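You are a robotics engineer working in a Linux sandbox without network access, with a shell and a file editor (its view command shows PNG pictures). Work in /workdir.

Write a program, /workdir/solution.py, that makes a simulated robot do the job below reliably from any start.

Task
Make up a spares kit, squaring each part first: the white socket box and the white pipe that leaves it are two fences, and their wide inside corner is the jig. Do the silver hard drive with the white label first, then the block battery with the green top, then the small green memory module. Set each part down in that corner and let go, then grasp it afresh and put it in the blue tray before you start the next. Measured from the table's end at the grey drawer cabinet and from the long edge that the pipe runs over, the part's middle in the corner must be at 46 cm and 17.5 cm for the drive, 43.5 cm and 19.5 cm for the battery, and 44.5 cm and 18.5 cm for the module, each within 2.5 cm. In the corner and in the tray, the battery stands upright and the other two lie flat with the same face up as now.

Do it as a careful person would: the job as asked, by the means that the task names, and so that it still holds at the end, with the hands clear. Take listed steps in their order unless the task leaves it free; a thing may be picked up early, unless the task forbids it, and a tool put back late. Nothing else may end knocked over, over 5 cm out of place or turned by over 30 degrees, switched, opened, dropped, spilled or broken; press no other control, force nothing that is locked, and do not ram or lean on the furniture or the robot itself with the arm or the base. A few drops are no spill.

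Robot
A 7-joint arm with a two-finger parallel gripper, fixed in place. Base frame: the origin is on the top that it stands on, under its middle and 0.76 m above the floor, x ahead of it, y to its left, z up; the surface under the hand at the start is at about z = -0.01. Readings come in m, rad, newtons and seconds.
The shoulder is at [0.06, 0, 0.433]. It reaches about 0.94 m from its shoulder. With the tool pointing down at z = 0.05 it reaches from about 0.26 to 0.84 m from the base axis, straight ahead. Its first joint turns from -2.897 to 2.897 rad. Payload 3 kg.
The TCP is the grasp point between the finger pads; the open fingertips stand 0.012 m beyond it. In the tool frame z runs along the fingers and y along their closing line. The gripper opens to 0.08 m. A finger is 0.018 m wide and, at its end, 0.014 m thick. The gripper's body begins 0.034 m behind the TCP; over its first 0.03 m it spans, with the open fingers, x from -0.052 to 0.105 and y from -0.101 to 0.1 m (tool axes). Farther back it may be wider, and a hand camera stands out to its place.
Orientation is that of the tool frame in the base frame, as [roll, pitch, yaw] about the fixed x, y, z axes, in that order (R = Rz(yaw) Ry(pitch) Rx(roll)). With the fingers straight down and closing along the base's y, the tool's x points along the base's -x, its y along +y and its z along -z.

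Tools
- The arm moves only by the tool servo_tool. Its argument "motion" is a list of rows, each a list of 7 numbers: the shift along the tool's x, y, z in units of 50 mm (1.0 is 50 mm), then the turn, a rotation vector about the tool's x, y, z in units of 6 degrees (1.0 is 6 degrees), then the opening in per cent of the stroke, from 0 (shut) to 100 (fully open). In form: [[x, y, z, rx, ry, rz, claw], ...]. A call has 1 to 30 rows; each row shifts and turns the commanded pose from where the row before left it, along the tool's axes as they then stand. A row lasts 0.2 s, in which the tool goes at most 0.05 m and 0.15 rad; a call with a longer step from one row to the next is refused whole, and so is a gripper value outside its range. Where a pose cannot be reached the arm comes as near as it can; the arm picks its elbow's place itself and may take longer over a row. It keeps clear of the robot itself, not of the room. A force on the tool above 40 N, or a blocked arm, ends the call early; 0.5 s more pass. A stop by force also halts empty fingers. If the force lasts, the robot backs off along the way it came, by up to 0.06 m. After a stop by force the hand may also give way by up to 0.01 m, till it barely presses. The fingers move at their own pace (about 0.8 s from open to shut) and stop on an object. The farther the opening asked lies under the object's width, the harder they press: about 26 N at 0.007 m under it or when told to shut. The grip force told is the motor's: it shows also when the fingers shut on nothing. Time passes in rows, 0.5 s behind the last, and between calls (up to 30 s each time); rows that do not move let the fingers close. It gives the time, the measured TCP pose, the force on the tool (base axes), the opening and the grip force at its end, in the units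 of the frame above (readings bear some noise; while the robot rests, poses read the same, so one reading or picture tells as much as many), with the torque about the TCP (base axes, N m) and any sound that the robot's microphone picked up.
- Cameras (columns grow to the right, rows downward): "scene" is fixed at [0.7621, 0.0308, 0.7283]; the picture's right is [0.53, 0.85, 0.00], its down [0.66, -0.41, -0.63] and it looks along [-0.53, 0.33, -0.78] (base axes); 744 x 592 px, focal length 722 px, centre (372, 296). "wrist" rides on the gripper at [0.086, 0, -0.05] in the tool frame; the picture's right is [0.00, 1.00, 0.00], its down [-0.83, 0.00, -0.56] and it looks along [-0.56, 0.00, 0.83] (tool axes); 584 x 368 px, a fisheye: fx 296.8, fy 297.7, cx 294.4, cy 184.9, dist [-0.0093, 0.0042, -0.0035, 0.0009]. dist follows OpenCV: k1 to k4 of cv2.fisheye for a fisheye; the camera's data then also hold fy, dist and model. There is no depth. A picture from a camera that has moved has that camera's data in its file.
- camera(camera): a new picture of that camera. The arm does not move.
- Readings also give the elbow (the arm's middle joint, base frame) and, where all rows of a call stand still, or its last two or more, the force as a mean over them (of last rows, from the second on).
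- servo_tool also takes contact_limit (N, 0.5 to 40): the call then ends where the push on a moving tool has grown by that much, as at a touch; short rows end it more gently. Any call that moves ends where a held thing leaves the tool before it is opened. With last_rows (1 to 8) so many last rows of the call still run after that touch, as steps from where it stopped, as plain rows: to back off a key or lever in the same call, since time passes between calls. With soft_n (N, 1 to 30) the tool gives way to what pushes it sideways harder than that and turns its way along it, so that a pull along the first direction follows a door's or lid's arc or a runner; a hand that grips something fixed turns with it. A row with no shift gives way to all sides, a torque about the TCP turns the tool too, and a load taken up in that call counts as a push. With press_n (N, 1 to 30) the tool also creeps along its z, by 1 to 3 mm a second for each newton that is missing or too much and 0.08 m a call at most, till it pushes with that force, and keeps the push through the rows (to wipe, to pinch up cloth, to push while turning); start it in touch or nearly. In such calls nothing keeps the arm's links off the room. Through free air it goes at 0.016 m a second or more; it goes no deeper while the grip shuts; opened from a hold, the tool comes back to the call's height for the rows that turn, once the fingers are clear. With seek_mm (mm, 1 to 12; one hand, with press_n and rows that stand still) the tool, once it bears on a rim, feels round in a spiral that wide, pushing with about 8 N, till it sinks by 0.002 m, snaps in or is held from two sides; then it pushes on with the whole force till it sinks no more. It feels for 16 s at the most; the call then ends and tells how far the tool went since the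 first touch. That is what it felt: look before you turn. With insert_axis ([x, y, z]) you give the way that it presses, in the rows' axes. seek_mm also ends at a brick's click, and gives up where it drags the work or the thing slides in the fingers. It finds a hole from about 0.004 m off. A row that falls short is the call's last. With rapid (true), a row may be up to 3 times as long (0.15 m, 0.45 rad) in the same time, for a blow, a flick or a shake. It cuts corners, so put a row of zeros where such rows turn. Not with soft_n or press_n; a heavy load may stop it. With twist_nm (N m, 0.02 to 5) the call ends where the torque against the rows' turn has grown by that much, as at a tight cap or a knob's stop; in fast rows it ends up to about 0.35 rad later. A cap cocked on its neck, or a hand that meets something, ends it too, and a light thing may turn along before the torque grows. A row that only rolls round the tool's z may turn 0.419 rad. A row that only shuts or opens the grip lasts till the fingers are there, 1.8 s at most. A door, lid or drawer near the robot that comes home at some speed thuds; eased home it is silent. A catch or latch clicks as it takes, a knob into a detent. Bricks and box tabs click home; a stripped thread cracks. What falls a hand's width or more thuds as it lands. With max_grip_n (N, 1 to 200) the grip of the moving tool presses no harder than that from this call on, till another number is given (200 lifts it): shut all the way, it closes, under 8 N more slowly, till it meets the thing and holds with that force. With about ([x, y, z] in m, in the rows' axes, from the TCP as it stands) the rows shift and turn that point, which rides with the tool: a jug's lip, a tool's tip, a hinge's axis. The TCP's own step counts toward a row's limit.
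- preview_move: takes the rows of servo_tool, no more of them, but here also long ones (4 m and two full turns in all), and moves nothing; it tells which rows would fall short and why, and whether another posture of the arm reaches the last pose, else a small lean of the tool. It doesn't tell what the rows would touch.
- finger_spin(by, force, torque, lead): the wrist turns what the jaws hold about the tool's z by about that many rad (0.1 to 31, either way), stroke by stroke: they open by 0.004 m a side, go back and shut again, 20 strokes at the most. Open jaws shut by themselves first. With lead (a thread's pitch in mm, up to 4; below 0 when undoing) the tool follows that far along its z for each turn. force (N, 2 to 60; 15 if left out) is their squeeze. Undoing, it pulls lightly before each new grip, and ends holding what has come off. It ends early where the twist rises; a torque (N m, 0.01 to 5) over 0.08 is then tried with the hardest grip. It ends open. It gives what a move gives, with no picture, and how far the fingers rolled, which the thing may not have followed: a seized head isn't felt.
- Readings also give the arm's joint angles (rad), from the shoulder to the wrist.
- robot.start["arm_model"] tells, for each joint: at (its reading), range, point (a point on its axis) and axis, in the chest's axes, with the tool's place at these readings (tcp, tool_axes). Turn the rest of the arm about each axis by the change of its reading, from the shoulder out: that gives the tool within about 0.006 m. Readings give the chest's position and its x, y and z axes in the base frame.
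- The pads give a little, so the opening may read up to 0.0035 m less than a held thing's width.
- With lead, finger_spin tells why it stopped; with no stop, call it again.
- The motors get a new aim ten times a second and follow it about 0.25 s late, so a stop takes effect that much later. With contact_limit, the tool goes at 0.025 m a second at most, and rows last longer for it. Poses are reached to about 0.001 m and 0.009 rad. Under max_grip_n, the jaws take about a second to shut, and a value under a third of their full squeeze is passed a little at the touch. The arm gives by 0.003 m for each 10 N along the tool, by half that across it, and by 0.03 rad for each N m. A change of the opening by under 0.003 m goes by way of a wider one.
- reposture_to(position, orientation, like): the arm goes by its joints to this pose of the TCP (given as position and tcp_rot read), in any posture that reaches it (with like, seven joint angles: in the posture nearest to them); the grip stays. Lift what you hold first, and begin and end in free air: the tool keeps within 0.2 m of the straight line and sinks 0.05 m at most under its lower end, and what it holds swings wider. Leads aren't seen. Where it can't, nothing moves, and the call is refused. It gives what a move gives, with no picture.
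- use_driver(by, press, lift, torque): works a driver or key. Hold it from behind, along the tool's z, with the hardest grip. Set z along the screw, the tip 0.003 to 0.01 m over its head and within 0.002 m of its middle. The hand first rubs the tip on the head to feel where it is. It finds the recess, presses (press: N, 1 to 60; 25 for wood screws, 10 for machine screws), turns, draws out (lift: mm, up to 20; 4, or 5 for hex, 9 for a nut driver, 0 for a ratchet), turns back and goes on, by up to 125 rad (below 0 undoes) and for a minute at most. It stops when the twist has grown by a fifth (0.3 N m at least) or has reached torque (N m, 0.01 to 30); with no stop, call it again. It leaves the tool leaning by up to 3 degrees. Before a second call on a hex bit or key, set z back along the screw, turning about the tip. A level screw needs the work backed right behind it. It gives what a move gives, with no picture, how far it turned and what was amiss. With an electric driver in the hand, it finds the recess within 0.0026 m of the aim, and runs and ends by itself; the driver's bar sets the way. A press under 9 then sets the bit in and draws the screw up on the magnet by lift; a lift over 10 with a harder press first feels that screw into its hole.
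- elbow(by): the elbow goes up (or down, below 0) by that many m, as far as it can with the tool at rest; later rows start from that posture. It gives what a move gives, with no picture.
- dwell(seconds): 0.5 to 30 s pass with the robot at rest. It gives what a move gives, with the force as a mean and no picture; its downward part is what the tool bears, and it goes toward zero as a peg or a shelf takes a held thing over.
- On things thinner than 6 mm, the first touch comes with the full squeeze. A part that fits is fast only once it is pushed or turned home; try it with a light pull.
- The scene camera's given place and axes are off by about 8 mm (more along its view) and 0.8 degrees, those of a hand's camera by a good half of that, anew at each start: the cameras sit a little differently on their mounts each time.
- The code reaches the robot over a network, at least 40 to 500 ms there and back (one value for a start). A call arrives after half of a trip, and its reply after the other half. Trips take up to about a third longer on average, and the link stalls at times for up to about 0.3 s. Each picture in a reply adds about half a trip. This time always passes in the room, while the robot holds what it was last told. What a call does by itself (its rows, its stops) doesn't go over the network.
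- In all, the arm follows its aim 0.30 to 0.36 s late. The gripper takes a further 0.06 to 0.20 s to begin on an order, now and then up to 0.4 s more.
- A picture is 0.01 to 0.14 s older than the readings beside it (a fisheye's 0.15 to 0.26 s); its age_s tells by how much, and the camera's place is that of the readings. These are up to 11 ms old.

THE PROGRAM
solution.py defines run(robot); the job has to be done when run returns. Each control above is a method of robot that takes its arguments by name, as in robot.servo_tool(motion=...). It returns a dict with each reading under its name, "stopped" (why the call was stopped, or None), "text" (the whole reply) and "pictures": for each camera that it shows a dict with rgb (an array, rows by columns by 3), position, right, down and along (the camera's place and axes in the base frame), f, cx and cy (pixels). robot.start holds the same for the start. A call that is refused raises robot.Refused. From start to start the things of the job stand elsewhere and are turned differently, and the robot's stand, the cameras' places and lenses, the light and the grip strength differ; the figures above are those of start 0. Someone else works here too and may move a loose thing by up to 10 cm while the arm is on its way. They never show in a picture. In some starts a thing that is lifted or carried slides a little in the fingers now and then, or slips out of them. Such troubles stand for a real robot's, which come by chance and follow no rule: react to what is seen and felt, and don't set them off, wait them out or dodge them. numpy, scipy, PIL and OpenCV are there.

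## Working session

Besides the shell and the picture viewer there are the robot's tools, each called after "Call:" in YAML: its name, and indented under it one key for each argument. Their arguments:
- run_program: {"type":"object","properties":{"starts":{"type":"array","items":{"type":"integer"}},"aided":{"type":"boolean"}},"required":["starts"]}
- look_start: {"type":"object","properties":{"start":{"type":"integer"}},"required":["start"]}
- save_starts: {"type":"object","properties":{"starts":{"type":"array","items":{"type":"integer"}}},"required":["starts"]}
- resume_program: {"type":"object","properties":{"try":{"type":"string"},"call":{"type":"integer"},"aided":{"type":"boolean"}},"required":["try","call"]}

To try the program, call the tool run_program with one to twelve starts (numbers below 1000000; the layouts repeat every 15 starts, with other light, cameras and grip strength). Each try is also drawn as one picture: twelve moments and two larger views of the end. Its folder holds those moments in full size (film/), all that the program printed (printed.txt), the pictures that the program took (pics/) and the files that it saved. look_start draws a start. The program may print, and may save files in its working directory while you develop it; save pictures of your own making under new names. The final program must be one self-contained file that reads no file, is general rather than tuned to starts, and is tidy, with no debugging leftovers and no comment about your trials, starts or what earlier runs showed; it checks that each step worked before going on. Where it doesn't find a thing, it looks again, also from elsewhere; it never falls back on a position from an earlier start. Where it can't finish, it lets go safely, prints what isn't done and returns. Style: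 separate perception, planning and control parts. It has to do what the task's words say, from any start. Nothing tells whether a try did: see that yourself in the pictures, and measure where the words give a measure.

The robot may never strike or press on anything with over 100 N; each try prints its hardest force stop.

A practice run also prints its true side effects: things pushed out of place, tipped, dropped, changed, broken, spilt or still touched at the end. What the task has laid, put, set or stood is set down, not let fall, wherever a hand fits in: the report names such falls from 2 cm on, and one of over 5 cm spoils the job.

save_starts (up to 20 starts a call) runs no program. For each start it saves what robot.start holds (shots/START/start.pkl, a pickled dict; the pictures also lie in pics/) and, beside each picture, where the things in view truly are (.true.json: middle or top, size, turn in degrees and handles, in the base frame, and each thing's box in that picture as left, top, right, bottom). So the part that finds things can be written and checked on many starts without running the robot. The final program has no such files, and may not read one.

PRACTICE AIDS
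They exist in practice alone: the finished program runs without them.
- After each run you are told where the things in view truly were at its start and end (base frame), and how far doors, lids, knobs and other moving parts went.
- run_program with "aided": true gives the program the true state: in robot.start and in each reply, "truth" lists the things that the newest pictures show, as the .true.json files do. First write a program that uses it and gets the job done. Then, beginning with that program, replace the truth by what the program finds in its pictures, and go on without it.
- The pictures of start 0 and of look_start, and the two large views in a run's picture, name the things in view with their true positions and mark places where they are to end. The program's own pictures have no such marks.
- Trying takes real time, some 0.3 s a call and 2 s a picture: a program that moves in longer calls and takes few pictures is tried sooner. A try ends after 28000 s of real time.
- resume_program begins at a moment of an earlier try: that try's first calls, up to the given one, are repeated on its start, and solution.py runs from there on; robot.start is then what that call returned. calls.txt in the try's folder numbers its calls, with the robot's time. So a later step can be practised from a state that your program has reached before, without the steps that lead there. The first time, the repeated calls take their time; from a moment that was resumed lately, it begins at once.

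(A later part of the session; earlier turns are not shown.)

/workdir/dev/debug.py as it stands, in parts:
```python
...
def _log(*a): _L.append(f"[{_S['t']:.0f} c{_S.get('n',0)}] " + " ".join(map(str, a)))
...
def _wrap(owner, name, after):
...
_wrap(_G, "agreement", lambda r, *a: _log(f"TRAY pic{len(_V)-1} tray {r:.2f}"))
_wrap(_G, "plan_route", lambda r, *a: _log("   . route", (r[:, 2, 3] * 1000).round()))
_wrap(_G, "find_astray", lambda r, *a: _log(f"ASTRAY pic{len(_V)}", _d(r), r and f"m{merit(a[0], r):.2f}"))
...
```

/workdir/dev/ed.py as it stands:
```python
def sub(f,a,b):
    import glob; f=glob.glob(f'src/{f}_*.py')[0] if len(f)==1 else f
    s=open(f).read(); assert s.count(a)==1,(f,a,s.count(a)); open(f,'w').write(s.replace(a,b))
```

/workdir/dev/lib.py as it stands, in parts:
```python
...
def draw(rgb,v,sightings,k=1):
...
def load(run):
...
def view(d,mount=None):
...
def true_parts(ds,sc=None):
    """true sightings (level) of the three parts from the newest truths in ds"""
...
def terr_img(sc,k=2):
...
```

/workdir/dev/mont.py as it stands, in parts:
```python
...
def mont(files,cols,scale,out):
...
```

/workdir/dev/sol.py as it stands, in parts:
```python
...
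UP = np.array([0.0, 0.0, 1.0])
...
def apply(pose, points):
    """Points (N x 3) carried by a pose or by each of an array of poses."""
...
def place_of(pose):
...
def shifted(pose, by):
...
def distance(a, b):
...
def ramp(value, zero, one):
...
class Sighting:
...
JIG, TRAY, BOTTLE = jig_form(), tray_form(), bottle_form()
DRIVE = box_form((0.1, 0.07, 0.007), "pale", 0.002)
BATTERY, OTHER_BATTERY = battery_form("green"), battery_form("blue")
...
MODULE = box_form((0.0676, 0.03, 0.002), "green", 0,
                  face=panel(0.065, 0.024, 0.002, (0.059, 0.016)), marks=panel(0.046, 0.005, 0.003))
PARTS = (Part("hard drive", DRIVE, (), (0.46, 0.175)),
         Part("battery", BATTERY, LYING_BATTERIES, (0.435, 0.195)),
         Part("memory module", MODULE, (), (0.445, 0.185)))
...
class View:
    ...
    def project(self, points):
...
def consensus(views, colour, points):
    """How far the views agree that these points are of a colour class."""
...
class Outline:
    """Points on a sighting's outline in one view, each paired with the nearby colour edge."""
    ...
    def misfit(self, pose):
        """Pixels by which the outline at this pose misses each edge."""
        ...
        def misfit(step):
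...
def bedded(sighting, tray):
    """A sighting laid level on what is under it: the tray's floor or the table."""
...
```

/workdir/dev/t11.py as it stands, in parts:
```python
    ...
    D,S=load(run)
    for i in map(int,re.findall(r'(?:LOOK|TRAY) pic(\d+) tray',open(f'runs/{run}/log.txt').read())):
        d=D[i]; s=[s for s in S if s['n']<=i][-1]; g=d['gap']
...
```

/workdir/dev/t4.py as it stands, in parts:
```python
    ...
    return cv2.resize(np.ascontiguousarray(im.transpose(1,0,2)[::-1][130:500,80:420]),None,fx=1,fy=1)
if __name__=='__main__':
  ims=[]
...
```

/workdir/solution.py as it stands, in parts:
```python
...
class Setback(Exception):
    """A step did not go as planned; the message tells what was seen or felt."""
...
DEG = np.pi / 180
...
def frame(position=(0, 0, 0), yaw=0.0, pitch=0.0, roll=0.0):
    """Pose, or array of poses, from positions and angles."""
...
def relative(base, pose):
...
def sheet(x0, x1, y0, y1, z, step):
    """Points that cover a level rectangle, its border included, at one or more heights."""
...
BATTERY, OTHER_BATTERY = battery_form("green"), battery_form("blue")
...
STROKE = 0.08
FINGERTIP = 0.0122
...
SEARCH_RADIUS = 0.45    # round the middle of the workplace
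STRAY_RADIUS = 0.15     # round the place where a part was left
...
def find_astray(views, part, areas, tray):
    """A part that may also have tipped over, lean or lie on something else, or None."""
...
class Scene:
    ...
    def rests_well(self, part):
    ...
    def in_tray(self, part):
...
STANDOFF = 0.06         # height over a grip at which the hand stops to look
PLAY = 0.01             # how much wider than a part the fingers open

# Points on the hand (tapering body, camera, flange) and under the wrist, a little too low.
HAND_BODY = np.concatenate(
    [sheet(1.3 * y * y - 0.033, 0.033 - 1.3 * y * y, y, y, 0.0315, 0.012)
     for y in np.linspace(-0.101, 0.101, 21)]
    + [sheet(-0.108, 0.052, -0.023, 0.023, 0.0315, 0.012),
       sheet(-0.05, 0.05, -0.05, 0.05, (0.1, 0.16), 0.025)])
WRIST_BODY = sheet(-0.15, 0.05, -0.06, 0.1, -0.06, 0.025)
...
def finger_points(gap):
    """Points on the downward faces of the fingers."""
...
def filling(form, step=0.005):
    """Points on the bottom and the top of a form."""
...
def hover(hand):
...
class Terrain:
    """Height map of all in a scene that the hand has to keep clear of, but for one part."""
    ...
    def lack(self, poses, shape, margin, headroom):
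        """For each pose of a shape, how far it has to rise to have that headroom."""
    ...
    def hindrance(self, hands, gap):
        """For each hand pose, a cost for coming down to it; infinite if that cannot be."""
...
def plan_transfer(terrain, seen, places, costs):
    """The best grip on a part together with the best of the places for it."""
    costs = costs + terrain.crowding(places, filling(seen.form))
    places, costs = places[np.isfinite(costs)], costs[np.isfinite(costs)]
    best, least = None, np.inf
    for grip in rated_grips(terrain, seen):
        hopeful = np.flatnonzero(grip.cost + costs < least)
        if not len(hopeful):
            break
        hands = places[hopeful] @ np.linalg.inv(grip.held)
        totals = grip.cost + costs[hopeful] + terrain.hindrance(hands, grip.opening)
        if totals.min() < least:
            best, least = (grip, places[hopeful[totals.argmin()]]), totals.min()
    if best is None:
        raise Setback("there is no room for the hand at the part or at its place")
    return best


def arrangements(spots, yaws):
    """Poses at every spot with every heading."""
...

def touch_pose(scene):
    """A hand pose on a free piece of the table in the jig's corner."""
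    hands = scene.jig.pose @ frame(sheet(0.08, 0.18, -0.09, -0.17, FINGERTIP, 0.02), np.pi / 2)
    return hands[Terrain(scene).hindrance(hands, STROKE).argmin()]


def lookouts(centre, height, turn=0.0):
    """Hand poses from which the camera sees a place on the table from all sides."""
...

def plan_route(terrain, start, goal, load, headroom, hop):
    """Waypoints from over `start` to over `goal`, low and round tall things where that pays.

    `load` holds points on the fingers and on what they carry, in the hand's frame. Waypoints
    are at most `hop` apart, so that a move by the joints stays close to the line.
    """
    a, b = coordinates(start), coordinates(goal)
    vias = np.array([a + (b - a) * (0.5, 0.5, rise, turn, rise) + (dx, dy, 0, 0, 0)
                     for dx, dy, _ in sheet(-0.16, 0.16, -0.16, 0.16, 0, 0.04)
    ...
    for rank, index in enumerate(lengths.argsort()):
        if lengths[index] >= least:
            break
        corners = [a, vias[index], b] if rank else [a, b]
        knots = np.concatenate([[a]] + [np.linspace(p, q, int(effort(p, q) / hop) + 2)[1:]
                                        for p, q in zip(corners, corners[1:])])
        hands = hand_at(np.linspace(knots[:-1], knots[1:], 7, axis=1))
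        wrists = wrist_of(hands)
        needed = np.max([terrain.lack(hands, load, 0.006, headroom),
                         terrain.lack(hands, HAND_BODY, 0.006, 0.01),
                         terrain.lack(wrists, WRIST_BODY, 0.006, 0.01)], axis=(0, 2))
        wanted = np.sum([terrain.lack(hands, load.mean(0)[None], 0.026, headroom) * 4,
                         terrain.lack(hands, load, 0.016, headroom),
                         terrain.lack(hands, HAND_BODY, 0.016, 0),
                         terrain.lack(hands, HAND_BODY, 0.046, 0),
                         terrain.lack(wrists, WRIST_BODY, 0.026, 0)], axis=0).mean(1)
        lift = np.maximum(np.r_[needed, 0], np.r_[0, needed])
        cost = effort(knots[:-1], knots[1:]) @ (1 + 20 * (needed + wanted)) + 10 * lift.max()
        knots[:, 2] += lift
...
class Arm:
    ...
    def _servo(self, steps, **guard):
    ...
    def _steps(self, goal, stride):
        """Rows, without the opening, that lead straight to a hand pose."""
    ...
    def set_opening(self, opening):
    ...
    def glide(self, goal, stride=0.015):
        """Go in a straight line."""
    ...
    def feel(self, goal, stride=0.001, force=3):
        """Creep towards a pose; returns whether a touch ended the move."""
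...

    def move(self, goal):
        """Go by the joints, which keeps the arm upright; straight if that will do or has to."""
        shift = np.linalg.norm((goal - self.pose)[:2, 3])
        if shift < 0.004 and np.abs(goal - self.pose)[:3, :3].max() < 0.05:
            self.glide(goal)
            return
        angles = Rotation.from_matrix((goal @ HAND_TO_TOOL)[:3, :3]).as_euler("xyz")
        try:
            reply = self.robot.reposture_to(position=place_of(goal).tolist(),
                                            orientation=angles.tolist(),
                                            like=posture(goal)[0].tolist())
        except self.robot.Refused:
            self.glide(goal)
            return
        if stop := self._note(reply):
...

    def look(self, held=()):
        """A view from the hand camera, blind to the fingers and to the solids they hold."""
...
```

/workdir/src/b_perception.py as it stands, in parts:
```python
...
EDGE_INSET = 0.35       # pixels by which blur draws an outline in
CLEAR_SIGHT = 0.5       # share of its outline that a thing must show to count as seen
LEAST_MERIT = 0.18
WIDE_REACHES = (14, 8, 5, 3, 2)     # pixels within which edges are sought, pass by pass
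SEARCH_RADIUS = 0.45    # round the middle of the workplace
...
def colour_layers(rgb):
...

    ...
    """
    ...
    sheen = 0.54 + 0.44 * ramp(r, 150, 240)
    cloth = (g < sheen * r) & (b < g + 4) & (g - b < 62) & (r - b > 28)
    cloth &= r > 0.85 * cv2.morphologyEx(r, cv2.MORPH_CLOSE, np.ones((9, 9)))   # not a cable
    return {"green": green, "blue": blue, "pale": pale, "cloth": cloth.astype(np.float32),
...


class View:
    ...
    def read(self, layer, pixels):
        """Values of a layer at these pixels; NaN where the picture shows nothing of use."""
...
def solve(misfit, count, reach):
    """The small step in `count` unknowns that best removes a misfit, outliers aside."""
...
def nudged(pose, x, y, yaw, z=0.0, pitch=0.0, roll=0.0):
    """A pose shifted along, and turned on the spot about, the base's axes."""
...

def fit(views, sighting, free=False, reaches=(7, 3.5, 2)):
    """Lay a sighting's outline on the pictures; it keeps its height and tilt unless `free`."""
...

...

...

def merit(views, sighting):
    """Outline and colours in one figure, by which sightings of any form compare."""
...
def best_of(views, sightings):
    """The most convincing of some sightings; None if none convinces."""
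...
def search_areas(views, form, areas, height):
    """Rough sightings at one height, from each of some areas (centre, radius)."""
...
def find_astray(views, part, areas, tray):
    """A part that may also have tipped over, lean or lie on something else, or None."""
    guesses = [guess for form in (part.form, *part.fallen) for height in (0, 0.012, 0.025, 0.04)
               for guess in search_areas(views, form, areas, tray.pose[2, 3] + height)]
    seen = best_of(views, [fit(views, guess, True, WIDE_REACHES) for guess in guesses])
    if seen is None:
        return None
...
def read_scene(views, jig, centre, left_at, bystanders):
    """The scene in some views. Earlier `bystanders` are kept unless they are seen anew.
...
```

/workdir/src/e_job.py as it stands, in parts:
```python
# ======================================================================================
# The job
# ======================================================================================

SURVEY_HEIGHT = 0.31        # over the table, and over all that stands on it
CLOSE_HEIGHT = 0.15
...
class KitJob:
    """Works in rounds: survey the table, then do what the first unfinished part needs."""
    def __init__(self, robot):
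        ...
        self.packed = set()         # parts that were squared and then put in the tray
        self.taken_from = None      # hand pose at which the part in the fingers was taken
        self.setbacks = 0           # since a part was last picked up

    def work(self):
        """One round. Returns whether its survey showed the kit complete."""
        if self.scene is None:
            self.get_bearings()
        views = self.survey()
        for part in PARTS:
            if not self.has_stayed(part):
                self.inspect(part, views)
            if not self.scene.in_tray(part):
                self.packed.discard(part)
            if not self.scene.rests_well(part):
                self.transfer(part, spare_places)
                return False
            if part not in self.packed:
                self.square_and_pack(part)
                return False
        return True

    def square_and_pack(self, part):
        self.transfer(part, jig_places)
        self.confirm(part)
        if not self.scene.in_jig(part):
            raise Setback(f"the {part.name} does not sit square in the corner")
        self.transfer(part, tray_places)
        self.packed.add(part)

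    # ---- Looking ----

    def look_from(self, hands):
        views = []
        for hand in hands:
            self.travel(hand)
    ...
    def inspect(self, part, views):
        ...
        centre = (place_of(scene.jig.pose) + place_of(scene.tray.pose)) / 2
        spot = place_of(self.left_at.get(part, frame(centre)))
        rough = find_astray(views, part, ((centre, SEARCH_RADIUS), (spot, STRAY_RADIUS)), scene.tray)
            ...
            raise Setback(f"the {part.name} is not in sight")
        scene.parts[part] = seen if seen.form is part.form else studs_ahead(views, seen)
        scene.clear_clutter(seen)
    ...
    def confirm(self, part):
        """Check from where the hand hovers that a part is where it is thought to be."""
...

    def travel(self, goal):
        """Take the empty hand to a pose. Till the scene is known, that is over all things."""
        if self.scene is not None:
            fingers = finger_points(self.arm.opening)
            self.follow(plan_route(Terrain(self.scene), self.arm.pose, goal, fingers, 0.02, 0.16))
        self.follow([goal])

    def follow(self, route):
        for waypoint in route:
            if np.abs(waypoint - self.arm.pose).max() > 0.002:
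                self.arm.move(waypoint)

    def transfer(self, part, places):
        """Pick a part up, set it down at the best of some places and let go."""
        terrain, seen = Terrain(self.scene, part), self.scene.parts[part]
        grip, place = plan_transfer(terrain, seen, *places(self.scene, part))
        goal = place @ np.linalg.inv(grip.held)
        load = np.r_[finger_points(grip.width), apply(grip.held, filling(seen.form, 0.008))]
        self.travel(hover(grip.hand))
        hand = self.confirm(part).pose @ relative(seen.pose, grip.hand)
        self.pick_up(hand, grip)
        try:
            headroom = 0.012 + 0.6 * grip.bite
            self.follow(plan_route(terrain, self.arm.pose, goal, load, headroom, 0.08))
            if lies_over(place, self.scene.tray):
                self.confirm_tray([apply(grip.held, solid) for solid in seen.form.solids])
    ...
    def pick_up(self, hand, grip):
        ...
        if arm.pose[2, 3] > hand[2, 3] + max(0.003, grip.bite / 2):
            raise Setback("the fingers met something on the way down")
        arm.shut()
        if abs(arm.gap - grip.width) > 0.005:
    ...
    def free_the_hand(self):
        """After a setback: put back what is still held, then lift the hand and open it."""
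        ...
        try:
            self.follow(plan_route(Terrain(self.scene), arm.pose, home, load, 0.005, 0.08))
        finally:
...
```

```bash
cd /workdir && cat > dev/t10.py <<'E'
from lib import *
ims=[]
for a in sys.argv[1:]:
    run,n,k=a.split(','); n=int(n); k=int(k)
    D,S=load(run); s=[s for s in S if s['n']<=n][-1]
    ds=D[n-5:n]; V=[view(d) for d in ds]; tp=true_parts(ds,s); tray=Sighting(TRAY,s['tray'])
    f=bedded(Sighting(PARTS[k].form if k<3 else OTHER_BATTERY,tp[k][0]),tray)
    for d,v in zip(ds,V):
        o=Outline(v,f,3); m=o.misfit(f.pose); px=v.project(apply(f.pose,f.form.patches[0][1])).astype(int); px=px[(px>=0).all(1)&(px<(584,368)).all(1)]
        print(o.visible,len(m),np.percentile(m,[20,50,80]).round(1) if len(m) else '',np.median(d['pic']['rgb'][px[:,1],px[:,0]],0).astype(int) if len(px) else '',end='|')
        K=4 if k else 2; c=np.clip((v.project(place_of(f.pose)+f.form.size[2]/2*UP)*K).astype(int),110,[584*K-110,368*K-110])
        ims.append(draw(d['pic']['rgb'],v,[f],K)[c[1]-110:c[1]+110,c[0]-110:c[0]+110])
    print()
mont(ims,5,1,'dev/m1.png')
E
python3 dev/t10.py 009_start12,14,1 009_start12,14,3 009_start13,77,0 009_start13,102,2
```

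```text
30 21 [0.3 1.  1.6] [163 192 131]|32 32 [0.2 0.9 1.4] [171 191 139]|30 23 [0.3 0.6 1.4] [155 179 124]|27 17 [0.4 0.9 1.4] [181 209 162]|31 24 [0.4 0.9 1.6] [155 185 132]|
31 31 [0.  0.6 0.9] [177 172 204]|29 24 [-1.   0.4  0.9] [235 223 238]|28 26 [-0.3  0.   0.7] [131 131 161]|29 26 [-0.3  0.2  0.6] [100 100 129]|29 27 [-0.3  0.1  0.7] [120 123 163]|
47 27 [-2.6 -2.3 -2.2] [141 121 106]|84 84 [-1.4 -1.  -0.5] [200 186 173]|67 67 [-1.2 -1.   0.3] [218 208 196]|67 66 [-1.7 -1.4 -0.9] [118 101  89]|85 76 [-1.9 -1.1 -0.7] [128 111  98]|
21 8 [0.3 0.4 0.6] [220 152 128]|34 22 [0.2 0.4 0.7] [159 126  87]|0 0  |0 0  |31 19 [-0.1  0.4  0.7] [230 149 119]|
```

View /workdir/dev/m1.png

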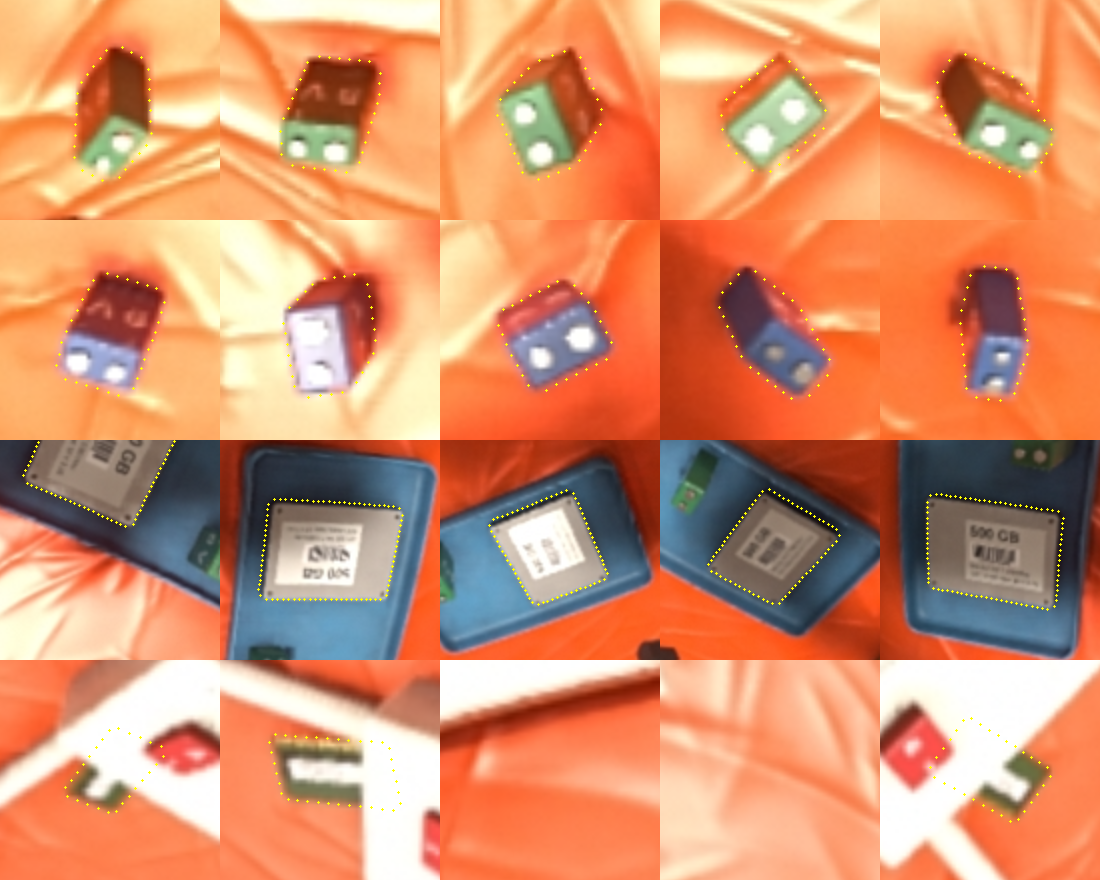

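```bash
cd /workdir && python3 - <<'E'
import sys; sys.path.insert(0,'dev')
from ed import sub
sub('b','''    cloth = (g < sheen * r) & (b < g + 4) & (g - b < 62) & (r - b > 28)
''','''    yellow = 62 + 50 * ramp(r, 240, 250)        # overexposed orange turns yellow
    cloth = (g < sheen * r) & (b < g + 4) & (g - b < yellow) & (r - b > 28)
''')
s=open('src/b_perception.py').read()
sub('b',s[s.index('def fit('):s.index('def merit(')],'''def fit(views, sighting, free=False, reaches=(7, 4, 3)):
    """Lay a sighting's outline on the pictures; it keeps its height and tilt unless `free`.

    One more unknown is the swell by which blur and exposure shift all edges alike.
    """
    turn = 2 / sighting.form.size[0]
    scale = np.array([1, 1, turn, 1, turn, turn][:6 if free else 3])
    for reach in reaches:
        pose = sighting.pose
        outlines = [Outline(view, sighting, reach) for view in views]

        def misfit(step):
            moved, swell = nudged(pose, *(step[1:] * scale)), MOST_SWELL * np.tanh(50 * step[0])
            return np.concatenate([outline.misfit(moved) for outline in outlines]) + swell

        step = solve(misfit, 1 + len(scale), reach)
        visible = max(sum(outline.visible for outline in outlines), 25)
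        sighting = Sighting(sighting.form, nudged(pose, *(step[1:] * scale)),
                            (np.abs(misfit(step)) < 1).sum() / visible)
    return sighting


''')
sub('b','''CLEAR_SIGHT =''','''MOST_SWELL = 1.5        # pixels by which that may differ
CLEAR_SIGHT =''')
sub('b','WIDE_REACHES = (14, 8, 5, 3, 2) ','WIDE_REACHES = (14, 8, 5, 3, 3) ')
sub('b','''    seen = best_of(views, [fit(views, guess, True, WIDE_REACHES) for guess in guesses])
''','''    fits = [fit(views, guess, True, WIDE_REACHES) for guess in guesses]
    seen = best_of(views, [one for one in fits if -0.006 < one.pose[2, 3] - table < 0.055])
''')
sub('b','''    guesses = [guess for form in (part.form, *part.fallen) for height in (0, 0.012, 0.025, 0.04)
               for guess in search_areas(views, form, areas, tray.pose[2, 3] + height)]''','''    table = tray.pose[2, 3]
    guesses = [guess for form in (part.form, *part.fallen) for height in (0, 0.012, 0.025, 0.04)
               for guess in search_areas(views, form, areas, table + height)]''')
E
cat > dev/t14.py <<'E'
# regression: true vs best false merit in surveys; hover fits
from lib import *
import re,multiprocessing as mp
def one(run):
    D,S=load(run); R=[]; H=[]; C=[]
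    for s in S[2:][:6]:
        ds=D[s['n']-5:s['n']]; tp=true_parts(ds,s); tray=Sighting(TRAY,s['tray']); V=[view(d) for d in ds]
        c=(place_of(s['jig'])+place_of(s['tray']))/2
        if not C:
            sc=read_scene(V,Sighting(JIG,s['jig']),c,{},{}); C.append(terr_img(sc,1))
        for k in tp:
            if tp[k][1]>3: continue
            F=PARTS[k].form if k<3 else OTHER_BATTERY; P=tp[k][0]
            fs=[fit(V,bedded(g,tray)) for g in search_areas(V,F,((c,.45),(place_of(P),.15)),c[2])]
            t=[(merit(V,f),f.quality,np.linalg.norm((f.pose-P)[:2,3])*1000) for f in fs if distance(f.pose,P)<.005]; w=[merit(V,f) for f in fs if distance(f.pose,P)>.005 and f.quality>CLEAR_SIGHT]
            R.append((run[-7:],s['n'],k,*max(t+[(0,0,0)]),max(w+[0])))
    for i,nm,m in re.findall(r'LOOK pic(\d+) (\w)\w+ .* m([\d.]+)',open(f'runs/{run}/log.txt').read()):
        if nm=='t' or float(m)<.1: continue
        i=int(i); k='dbm'.index(nm); P=true_parts(D[i:i+1],S[-1]).get(k)
        if P is None or P[1]>3: continue
        V=[view(D[i])]; f=fit(V,bedded(Sighting(PARTS[k].form,shifted(P[0],(.002,-.002,0))),Sighting(TRAY,S[-1]['tray'])),reaches=WIDE_REACHES)
        H.append((run[-7:],i,k,merit(V,f),f.quality,np.linalg.norm((f.pose-P[0])[:2,3])*1000,0))
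    return R,H,C
if __name__=='__main__':
    runs=[p.split('/')[1] for a in sys.argv[1:] for p in sorted(glob.glob(f'runs/{a}*/views.pkl'))]
    cv2.setNumThreads(1)
    with mp.Pool(2) as p: O=p.map(one,runs,1)
    mont([o[2][0] for o in O],6,1,'dev/m1.png')
    for j in(0,1):
        R=[r for o in O for r in o[j]]
        for k in range(4):
            A=[r for r in R if r[2]==k]
            if not A: continue
            X=np.array([r[3:] for r in A]); print('SH'[j],k,len(A),'merit',np.percentile(X[:,0],[0,5,50]).round(2),'q',np.percentile(X[:,1],[0,5,50]).round(2),'err',np.percentile(X[:,2],[50,95,100]).round(1),'false',np.percentile(X[:,3],[50,95,100]).round(2),[(r[0],r[1],round(float(r[3]),2),round(float(r[6]),2)) for r in A if r[3]<max(.22,r[6]+.08)][:6])
E
time OMP_NUM_THREADS=1 timeout 570 python3 dev/t14.py 006 007 008 009 2>&1 | tail
```

```text
S 0 89 merit [0.48 0.55 0.86] q [0.71 0.78 0.95] err [0.7 1.2 1.7] false [0.   0.26 0.36] []
S 1 90 merit [0.29 0.37 0.53] q [0.62 0.73 0.85] err [0.7 1.2 1.5] false [0. 0. 0.] []
S 2 90 merit [0.3  0.35 0.62] q [0.77 0.82 0.96] err [0.7 1.4 1.9] false [0.18 0.29 0.36] []
S 3 90 merit [0.34 0.36 0.44] q [0.7  0.73 0.81] err [0.7 1.3 1.6] false [0. 0. 0.] []
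H 0 68 merit [0.33 0.38 0.54] q [0.64 0.69 0.81] err [0.7 1.1 1.5] false [0. 0. 0.] []
H 1 61 merit [0.25 0.38 0.65] q [0.64 0.68 0.9 ] err [1.  2.  2.2] false [0. 0. 0.] []
H 2 55 merit [0.42 0.48 0.76] q [0.72 0.77 0.96] err [0.7 1.6 2.6] false [0. 0. 0.] []
real	2m53.279s
user	5m39.246s
sys	0m1.334s
```

View /workdir/dev/m1.png

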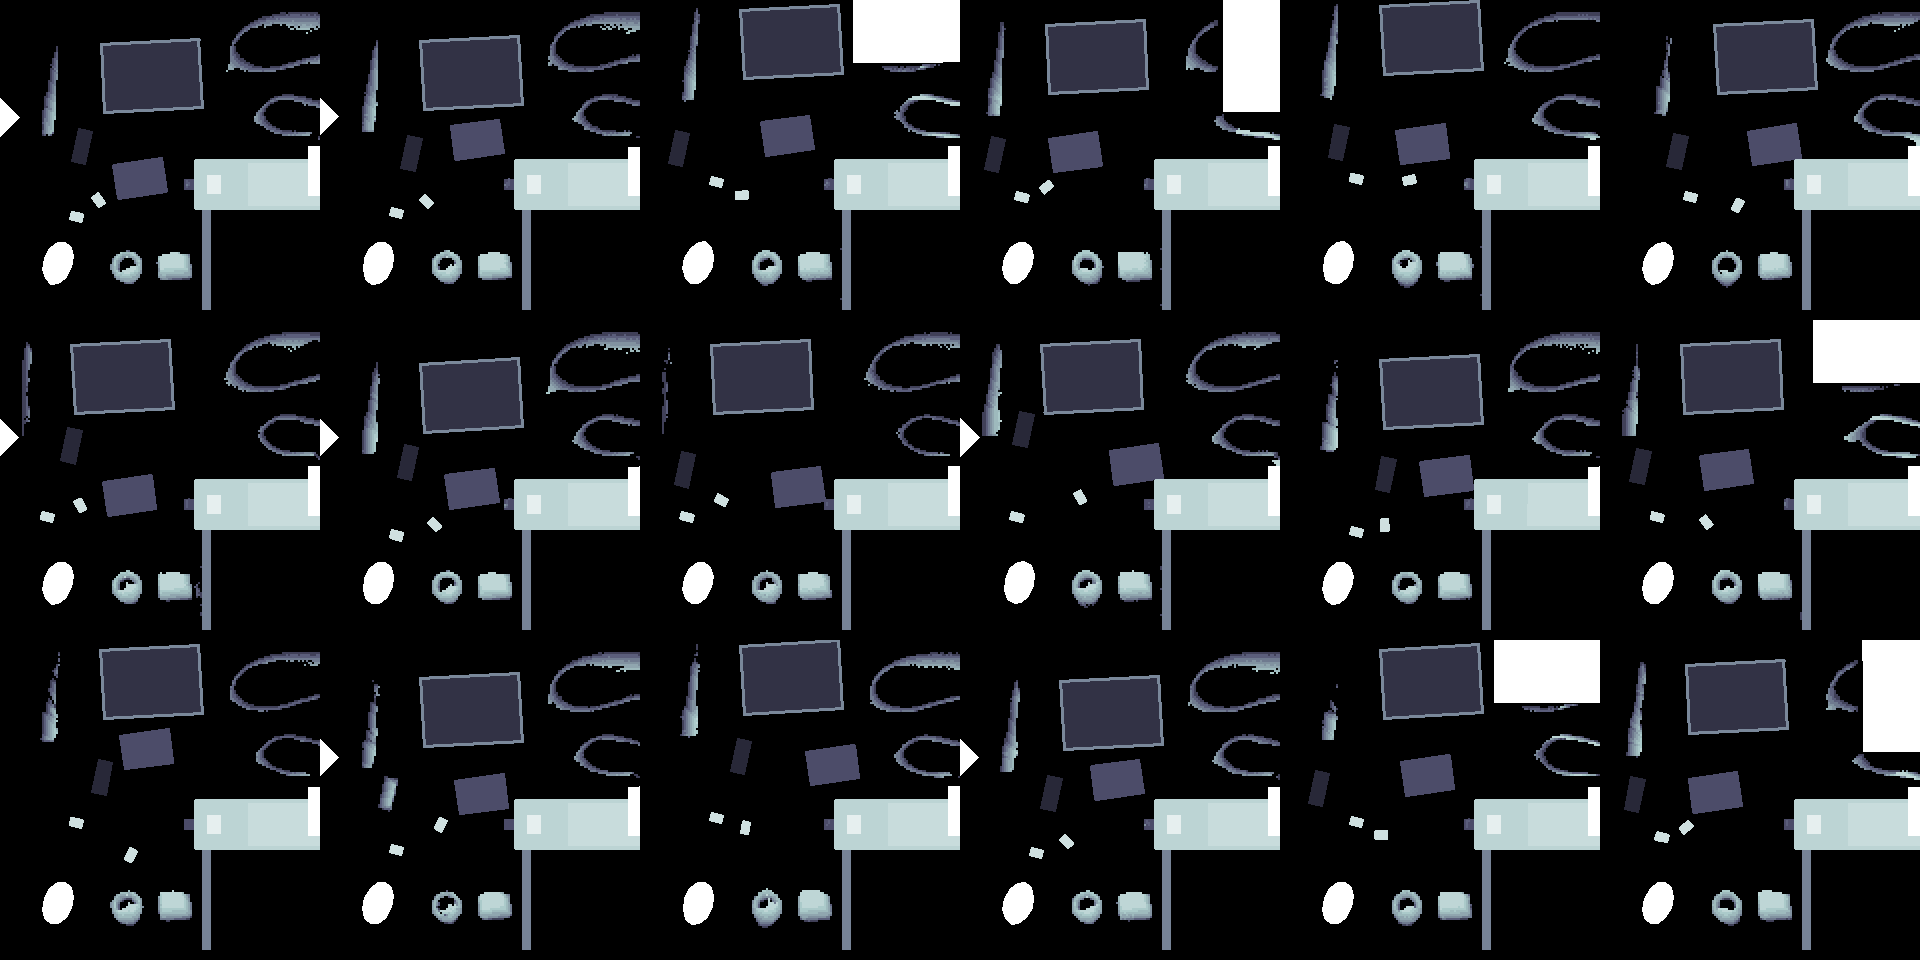

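```bash
cd /workdir && cat > dev/t15.py <<'E'
from lib import *
runs=[p.split('/')[1] for a in sys.argv[1:] for p in sorted(glob.glob(f'runs/{a}*/views.pkl'))]
for run in runs:
    D,S=load(run); s=S[2]; ds=D[s['n']-5:s['n']]; tp=true_parts(ds,s); V=[view(d) for d in ds]
    def col(P,pts):
        C=[]
        for d,v in zip(ds,V):
            px=v.project(apply(P,pts)); C.append(np.stack([v.read(d['pic']['rgb'][...,c].astype(float),px) for c in range(3)],-1))
        C=np.concatenate(C); C=C[np.isfinite(C[:,0])]; u=C[C.max(1)<245]; L=u.max(1)+12
        return f"{len(u)/len(C):.1f} {np.median(u,0).astype(int)} gr{np.percentile((u[:,1]-u[:,0])/L,[20,50,80]).round(2)} gb{np.percentile((u[:,1]-u[:,2])/L,[20,50,80]).round(2)}"
    print(run[-2:],col(tp[0][0],DRIVE.patches[0][1]),'|',col(tp[2][0],MODULE.patches[0][1]),consensus(V,'green',apply(tp[2][0],MODULE.patches[0][1])).mean().round(2))
E
python3 dev/t15.py 006 007 008 009 | sed 's/  */ /g; s/0\././g'
```

```text
t0 1.0 [214 215 211] gr[-.05 .01 .02] gb[-.01 .02 .08] | 1.0 [51 45 25] gr[-.15 -.06 .02] gb[.14 .3 .35] .25
t1 .9 [183 178 164] gr[-.06 -.02 -. ] gb[.05 .08 .1 ] | 1.0 [51 43 23] gr[-.12 -.04 .02] gb[.16 .31 .37] .27
t2 1.0 [157 154 146] gr[-.07 -.02 -.01] gb[.03 .05 .08] | 1.0 [70 68 40] gr[-.12 .01 .09] gb[.21 .3 .36] .48
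t3 .9 [175 177 173] gr[-.02 .01 .02] gb[.01 .02 .05] | 1.0 [59 65 38] gr[-.08 .06 .14] gb[.23 .3 .35] .59
t4 1.0 [174 177 171] gr[-.02 .01 .02] gb[.01 .03 .06] | 1.0 [49 47 28] gr[-.1 .04 .11] gb[.18 .32 .37] .56
t5 .7 [188 179 168] gr[-.08 -.04 -.03] gb[.05 .06 .08] | 1.0 [81 61 36] gr[-.19 -.06 .01] gb[.18 .3 .35] .22
t6 .8 [187 187 181] gr[-.06 . .02] gb[.01 .03 .07] | 1.0 [37 31 17] gr[-.18 -.08 .01] gb[.14 .27 .32] .19
t7 1.0 [190 184 179] gr[-.09 -.03 -.01] gb[.01 .03 .06] | 1.0 [45 39 22] gr[-.18 -.07 . ] gb[.13 .3 .34] .19
t8 .4 [206 198 187] gr[-.05 -.04 -.02] gb[.04 .05 .07] | 1.0 [75 58 35] gr[-.17 -.05 .03] gb[.22 .31 .35] .29
t9 .8 [176 169 161] gr[-.07 -.03 -.02] gb[.03 .04 .06] | 1.0 [39 38 19] gr[-.12 -.01 .09] gb[.25 .33 .38] .42
10 .7 [189 187 183] gr[-.05 -.01 .01] gb[. .02 .05] | 1.0 [70 55 34] gr[-.13 -.03 .02] gb[.09 .26 .33] .25
11 .6 [166 169 170] gr[-.02 .02 .03] gb[-.01 -. .02] | 1.0 [69 83 53] gr[.01 .11 .17] gb[.16 .28 .33] .74
12 .4 [178 159 138] gr[-.13 -.1 -.06] gb[.08 .11 .12] | .9 [69 59 34] gr[-.14 -.06 .01] gb[.23 .32 .37] .2
13 .5 [158 138 124] gr[-.16 -.11 -.07] gb[.06 .08 .1 ] | 1.0 [68 46 27] gr[-.25 -.14 -.05] gb[.2 .29 .35] .06
14 .9 [206 195 182] gr[-.07 -.05 -.02] gb[.03 .06 .07] | 1.0 [54 47 27] gr[-.17 -.07 -.02] gb[.14 .29 .35] .15
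16 .8 [184 184 186] gr[-.05 -. . ] gb[-.01 -. .02] | 1.0 [53 50 34] gr[-.08 -.01 .04] gb[.08 .21 .29] .33
17 .5 [139 137 133] gr[-.05 -.01 .04] gb[-.01 .02 .05] | 1.0 [108 115 78] gr[-.03 .07 .15] gb[.14 .25 .31] .62
18 .5 [151 149 136] gr[-.08 -.01 . ] gb[.06 .08 .11] | 1.0 [75 81 45] gr[-.1 .03 .13] gb[.26 .33 .39] .55
```

```bash
cd /workdir && python3 - <<'E'
import sys; sys.path.insert(0,'dev')
from ed import sub
sub('b','''    green = (ramp((g - r) / level, -0.04, 0.03) * ramp((g - b) / level, 0.04, 0.11)
''','''    green = (ramp((2 * g - r - b) / level, 0.08, 0.17) * ramp((g - b) / level, 0.04, 0.11)
''')
E
python3 dev/t15.py 006 007 008 009 | awk '{printf "%s:%s ", $1,$NF}'; echo;  OMP_NUM_THREADS=1 timeout 570 python3 dev/t14.py 006 007 008 009 2>&1 | tail
```

```text
t0:0.61 t1:0.65 t2:0.79 t3:0.81 t4:0.82 t5:0.6 t6:0.5 t7:0.53 t8:0.69 t9:0.79 10:0.55 11:0.87 12:0.6 13:0.41 14:0.54 16:0.54 17:0.77 18:0.81 
S 0 89 merit [0.48 0.55 0.86] q [0.71 0.78 0.95] err [0.7 1.2 1.7] false [0.   0.26 0.36] []
S 1 90 merit [0.3  0.38 0.56] q [0.62 0.73 0.85] err [0.7 1.2 1.5] false [0.   0.   0.11] []
S 2 90 merit [0.49 0.56 0.77] q [0.77 0.82 0.96] err [0.7 1.4 1.9] false [0.19 0.33 0.37] []
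S 3 90 merit [0.34 0.36 0.44] q [0.7  0.73 0.81] err [0.7 1.3 1.6] false [0. 0. 0.] []
H 0 68 merit [0.33 0.38 0.54] q [0.64 0.69 0.81] err [0.7 1.1 1.5] false [0. 0. 0.] []
H 1 61 merit [0.36 0.4  0.64] q [0.64 0.68 0.9 ] err [1.  2.  2.2] false [0. 0. 0.] []
H 2 55 merit [0.45 0.5  0.81] q [0.72 0.77 0.96] err [0.7 1.6 2.6] false [0. 0. 0.] []
```

```bash
cd /workdir && python3 - <<'E'
import sys; sys.path.insert(0,'dev')
from ed import sub
sub('a','''

# ======================================================================================
# Geometry''','''

class Cramped(Setback):
    """The fingers have no room to take a part."""


# ======================================================================================
# Geometry''')
sub('c','raise Setback("there is no room for the hand at','raise Cramped("there is no room for the hand at')
sub('c','''def touch_pose(''','''def plan_drag(scene, part):
    """Where to press on a hemmed-in part, and the shift that brings it into the open."""
    terrain, seen = Terrain(scene, part), scene.parts[part]
    length, width, height = seen.form.size
    shifts = sheet(-0.08, 0.08, -0.08, 0.08, 0, 0.008)
    shifts = shifts[np.linalg.norm(shifts, axis=1) > 0.015]
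    core = filling(seen.form) * (1 - 0.008 / length, 1 - 0.008 / width, 1)
    swept = shifted(seen.pose, np.linspace(0, shifts, 9)[1:])
    ends = shifted(bedded(seen, scene.tray).pose, shifts)
    grasps = [terrain.hindrance(ends @ frame(FINGERTIP * UP, yaw), width + PLAY)
              for yaw in (0, np.pi)]
    costs = (20 * np.linalg.norm(shifts, axis=1) + np.minimum(np.min(grasps, axis=0), 20)
             + 3000 * terrain.lack(swept, core, 0, 0).max(0))
    spots = apply(seen.pose, sheet(-length / 4, length / 4, 0, 0, height, length / 8))
    presses = arrangements(spots + FINGERTIP * UP, np.arange(24) * 15 * DEG)
    press_costs = terrain.hindrance(presses, DRAG_OPENING) + 200 * distance(presses, seen.pose)
    for shift in shifts[costs.argsort()[:20]]:
        totals = press_costs + terrain.hindrance(shifted(presses, shift), DRAG_OPENING)
        if np.isfinite(totals.min()):
            return presses[totals.argmin()], shift
    raise Setback(f"there is no way to get at the {part.name}")


def touch_pose(''')
sub('c','''PLAY = 0.01             # how much wider than a part the fingers open
''','''PLAY = 0.01             # how much wider than a part the fingers open
DRAG_OPENING = 0.002
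''')
sub('c','def plan_route(terrain, start, goal, load, headroom, hop):','def plan_route(terrain, start, goal, load, headroom, margin=0.006, hop=0.08):')
sub('c','''        needed = np.max([terrain.lack(hands, load, 0.006, headroom),
                         terrain.lack(hands, HAND_BODY, 0.006, 0.01),
                         terrain.lack(wrists, WRIST_BODY, 0.006, 0.01)], axis=(0, 2))''','''        needed = np.max([terrain.lack(hands, load, margin, headroom),
                         terrain.lack(hands, HAND_BODY, margin, 0.01),
                         terrain.lack(wrists, WRIST_BODY, margin, 0.01)], axis=(0, 2))''')
sub('d','''    def move(self''','''    def drag(self, shift):
        """Press lightly on what the fingertips touch and draw it along."""
        steps = np.r_[np.zeros((4, 6)), self._steps(shifted(self.pose, shift), 0.003)]
        if stop := self._servo(steps, press_n=4):
            raise Setback(stop)

    def move(self''')
sub('e','''            if not self.scene.rests_well(part):
                self.transfer(part, spare_places)
                return False
            if part not in self.packed:
                self.square_and_pack(part)
                return False
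        return True
''','''            if part not in self.packed:
                self.advance(part)
                return False
        return True

    def advance(self, part):
        """Square and pack a part, or first bring it into a state in which that can be done."""
        try:
            if self.scene.rests_well(part):
                self.square_and_pack(part)
            else:
                self.transfer(part, spare_places)
        except Cramped:
            if self.scene.parts[part].form is BATTERY:      # it would tip if it were dragged
                self.transfer(part, spare_places)
            else:
                self.drag(part)
''')
s=open('src/e_job.py').read()
sub('e',s[s.index('        spot = place_of(self.left_at.get('):s.index('        scene.parts[part] = seen if seen.form')],'''        last = self.left_at.get(part, frame(centre))
        areas = (centre, SEARCH_RADIUS), (place_of(last), STRAY_RADIUS)
        rough = find_astray(views, part, areas, scene.tray)
        for pose in [last] if rough is None else [rough.pose, last]:
            spot = np.r_[pose[:2, 3], centre[2]]
            views = self.look_from(lookouts(spot, CLOSE_HEIGHT))
            if seen := find_astray(views, part, [(spot, STRAY_RADIUS)], scene.tray):
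                break
        else:
            raise Setback(f"the {part.name} is not in sight")
''')
s=open('src/e_job.py').read()
sub('e',s[s.index('    def travel('):s.index('    def follow(')],'''    def travel(self, goal):
        """Take the empty hand to a pose, or over it where things stand close.

        Till the scene is known, the hand keeps above all things and goes straight.
        """
        route = [goal]
        if self.scene is not None:
            route = plan_route(Terrain(self.scene), self.arm.pose, goal, finger_points(STROKE),
                               headroom=0.02, margin=0.026, hop=0.16)
        self.follow(route)

    def aim(self, part, hand):
        """Hover over a hand pose planned for a part; returns it as set right by a look."""
        planned = self.scene.parts[part].pose
        self.travel(hover(hand))
        self.follow([hover(hand)])
        return self.confirm(part).pose @ relative(planned, hand)

''')
sub('e','''        self.travel(hover(grip.hand))
        hand = self.confirm(part).pose @ relative(seen.pose, grip.hand)
        self.pick_up(hand, grip)
        try:
            headroom = 0.012 + 0.6 * grip.bite
            self.follow(plan_route(terrain, self.arm.pose, goal, load, headroom, 0.08))
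''','''        self.pick_up(self.aim(part, grip.hand), grip)
        try:
            self.follow(plan_route(terrain, self.arm.pose, goal, load, 0.012 + 0.6 * grip.bite))
''')
sub('e','''            raise Setback("the fingers met something on the way down")
''','''            self.withdraw()
            raise Cramped("the fingers met something on the way down")
''')
sub('e','''        self.taken_from = None
        arm.glide(hover(arm.pose), stride=0.01)
        arm.set_opening(STROKE)
''','''        self.taken_from = None
        self.withdraw()

    def withdraw(self):
        self.arm.glide(hover(self.arm.pose), stride=0.01)
        self.arm.set_opening(STROKE)

    def drag(self, part):
        """Draw a hemmed-in part into the open with the fingertips."""
        arm = self.arm
        hand, shift = plan_drag(self.scene, part)
        hand = self.aim(part, hand)
        arm.set_opening(DRAG_OPENING)
        blocked = arm.feel(shifted(hand, 0.015 * UP), stride=0.004)
        if blocked or not arm.feel(shifted(hand, -0.008 * UP)):
            raise Setback(f"the {part.name} is not felt where it was seen")
        arm.drag(shift)
        self.left_at[part] = shifted(self.scene.parts[part].pose, shift)
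        self.withdraw()
''')
sub('e','home, load, 0.005, 0.08))','home, load, 0.005))')
sub('dev/debug.py','''_wrap(_G, "plan_route"''','''_wrap(_G, "plan_drag", lambda r, *a: _log("DRAG", place_of(r[0]), r[1]))
_wrap(_G, "plan_route"''')
sub('dev/brief.py','|ASTRAY','|ASTRAY|DRAG')
E
cat > dev/resume.py <<'E'
_gb = KitJob.get_bearings
def _get(job):
    job.arm.set_opening(STROKE) if job.arm.gap > .07 or job.arm.gap < .003 and job.arm.pose[2, 3] > .07 else job.free_the_hand()
    _gb(job); job.packed = {p for p in PARTS if job.scene.in_tray(p)}
KitJob.get_bearings = _get
E
cat src/*.py dev/debug.py dev/resume.py > solution.py; python3 -c "import solution"; for s in 1 2 3; do echo; tail -n 2 runs/005_start$s/calls.txt; tail -n 4 runs/005_start$s/printed.txt | cut -c1-200; done
```

```text
168 216.9 s camera
169 217.0 s camera
spare memory module   lifted t200.8 inhand [-0.  1. -9.] tilt 39 gap 0.0293
spare memory module   carried t204.1 inhand [ -0.  -1. -10.] tilt 39 gap 0.0293
spare memory module   lowered t206.8 inhand [-0.  1. -9.] tilt 38 gap 0.0293
tray spare memory module [ 4. -4.  3.] 0 0

152 278.3 s camera
153 279.0 s camera
tray block battery [ 1. -1. 25.] 0 0
corner spare memory module [-0.  1.  2.] 0 0
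REFUSED [0.1039 0.5648 0.0825] [0.21008223 0.18585984 0.06589963] [ 0.89  0.57  0.    3.01  0.   -0.44 -0.73] it found no way there; nothing moved
tray spare memory module [-13.  46.  12.] 22 14

168 263.0 s camera
169 263.4 s camera
block battery   lowered t179.1 inhand [ 2. -0.  4.] tilt 43 gap 0.0169
tray block battery [-1.  2. 14.] 3 90
corner spare memory module [0. 0. 2.] 0 0
tray spare memory module [1. 1. 3.] 0 0
```

Call:
resume_program:
  try: "009_start13"
  call: 509
  aided: true

```text
start 13: the program crashed; ended at 1086 s after 31 calls; force stops 0; side effects: spare memory module was let fall 4 cm into its place; picture: runs/012_start13/film.png
truly, at the start (base frame, m): spare hard drive middle [0.399, 0.38, -0.006], turned -127.0 degrees; orange work table top [0.751, 0.907, -0.01], turned -135.0 degrees; blue parts tray top [0.266, 0.484, -0.007], turned -132.0 degrees; block battery middle [0.385, 0.279, 0.014], turned 110.0 degrees; spare memory module middle [0.266, 0.246, -0.008], turned -147.0 degrees; flux cleaner bottle trigger middle [0.423, 0.043, 0.17], turned to -0.0 degrees (shut 0.0, open 20.0); flux cleaner bottle middle [0.41, 0.071, 0.102], turned 115.0 degrees; insulating tape middle [0.509, 0.17, 0.0], turned -135.0 degrees; block battery middle [0.358, 0.18, 0.014], turned -150.0 degrees; foam wiping pad middle [0.576, 0.237, 0.002]; socket box switch middle [0.517, 0.41, 0.035], turned to 12.0 degrees (shut -12.0, open 12.0)
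truly, at the end (base frame, m): spare hard drive middle [0.247, 0.463, -0.002], turned -42.0 degrees; blue parts tray top [0.266, 0.484, -0.007], turned -132.0 degrees; block battery middle [0.333, 0.499, 0.018], turned -42.0 degrees; spare memory module middle [0.594, 0.36, -0.008], turned 59.0 degrees; hair dryer plug middle [0.665, 0.559, 0.039], turned -135.0 degrees; network plug middle [0.792, 0.529, -0.005], turned 178.0 degrees; socket box switch middle [0.517, 0.41, 0.035], turned to 12.0 degrees (shut -12.0, open 12.0); network plug middle [0.803, 0.559, -0.005], turned -152.0 degrees; foam wiping pad middle [0.576, 0.237, 0.002]; three-pin plug middle [0.91, 0.597, 0.01], turned -110.0 degrees; insulating tape middle [0.509, 0.17, 0.0], turned -135.0 degrees; usb plug middle [0.858, 0.659, -0.006], turned 43.0 degrees; phone charger lead middle [0.946, 0.598, -0.007]; phone charger usb plug middle [0.907, 0.66, 0.002], turned 46.0 degrees; looped white lead middle [0.966, 0.598, 0.0]; blue network lead middle [0.939, 0.634, 0.004]
truly, parts that move: flux cleaner bottle trigger turns from 0 (shut) to 20 (open) degrees: -0 at the start, -0 to -0 on the way, -0 at the end; socket box switch turns from -12 (shut) to 12 (open) degrees: 12 at the start, 12 to 12 on the way, 12 at the end
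Traceback (most recent call last):
  File "solution.py", line 1430, in run
    try: _run(_R(robot))
         ~~~~^^^^^^^^^^^
  File "solution.py", line 1356, in run
    if job.work():
       ~~~~~~~~^^
  File "solution.py", line 1404, in new
    try: r = old(*a, **k)
             ~~~^^^^^^^^^
  File "solution.py", line 1112, in work
    views = self.survey()
  File "solution.py", line 1203, in survey
    views = self.look_from(lookouts(focus, SURVEY_HEIGHT, turn))
  File "solution.py", line 1149, in look_from
    self.travel(hand)
    ~~~~~~~~~~~^^^^^^
  File "solution.py", line 1247, in travel
    route = plan_route(Terrain(self.scene), self.arm.pose, goal, finger_points(STROKE),
  File "solution.py", line 1406, in new
    after(r, *a, **k); return r
    ~~~~~^^^^^^^^^^^^
TypeError: <lambda>() got an unexpected keyword argument 'headroom'
```

```bash
cd /workdir && sed -i 's/after(r, \*a, \*\*k); return r/after(r, *a); return r/' dev/debug.py && cat src/*.py dev/debug.py dev/resume.py > solution.py
```

```text
(no output)
```

Call:
resume_program:
  try: "009_start13"
  call: 509
  aided: true

```text
start 13: the program ran to its end; ended at 1336 s after 164 calls; force stops 0; side effects: none; picture: runs/013_start13/film.png
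truly, at the start (base frame, m): spare hard drive middle [0.399, 0.38, -0.006], turned -127.0 degrees; orange work table top [0.751, 0.907, -0.01], turned -135.0 degrees; blue parts tray top [0.266, 0.484, -0.007], turned -132.0 degrees; block battery middle [0.385, 0.279, 0.014], turned 110.0 degrees; spare memory module middle [0.266, 0.246, -0.008], turned -147.0 degrees; flux cleaner bottle trigger middle [0.423, 0.043, 0.17], turned to -0.0 degrees (shut 0.0, open 20.0); flux cleaner bottle middle [0.41, 0.071, 0.102], turned 115.0 degrees; insulating tape middle [0.509, 0.17, 0.0], turned -135.0 degrees; block battery middle [0.358, 0.18, 0.014], turned -150.0 degrees; foam wiping pad middle [0.576, 0.237, 0.002]; socket box switch middle [0.517, 0.41, 0.035], turned to 12.0 degrees (shut -12.0, open 12.0)
truly, at the end (base frame, m): spare hard drive middle [0.247, 0.464, -0.002], turned -42.0 degrees; blue parts tray top [0.266, 0.484, -0.007], turned -132.0 degrees; block battery middle [0.333, 0.5, 0.018], turned -42.0 degrees; spare memory module middle [0.286, 0.536, -0.004], turned -132.0 degrees; socket box switch middle [0.517, 0.41, 0.035], turned to 12.0 degrees (shut -12.0, open 12.0); blue parts tray middle [0.266, 0.484, -0.001], turned -132.0 degrees; block battery middle [0.358, 0.18, 0.014], turned -150.0 degrees; hair dryer plug middle [0.665, 0.559, 0.039], turned -135.0 degrees; foam wiping pad middle [0.576, 0.237, 0.002]; dusting brush middle [0.142, 0.326, -0.006], turned -51.0 degrees; flux cleaner bottle trigger middle [0.423, 0.043, 0.17], turned to -0.0 degrees (shut 0.0, open 20.0); insulating tape middle [0.509, 0.17, 0.0], turned -135.0 degrees; flux cleaner bottle middle [0.41, 0.071, 0.102], turned 115.0 degrees
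truly, parts that move: flux cleaner bottle trigger turns from 0 (shut) to 20 (open) degrees: -0 at the start, -0 to -0 on the way, -0 at the end; socket box switch turns from -12 (shut) to 12 (open) degrees: 12 at the start, 12 to 12 on the way, 12 at the end
The kit is complete: all three parts were squared and are in the tray.
```

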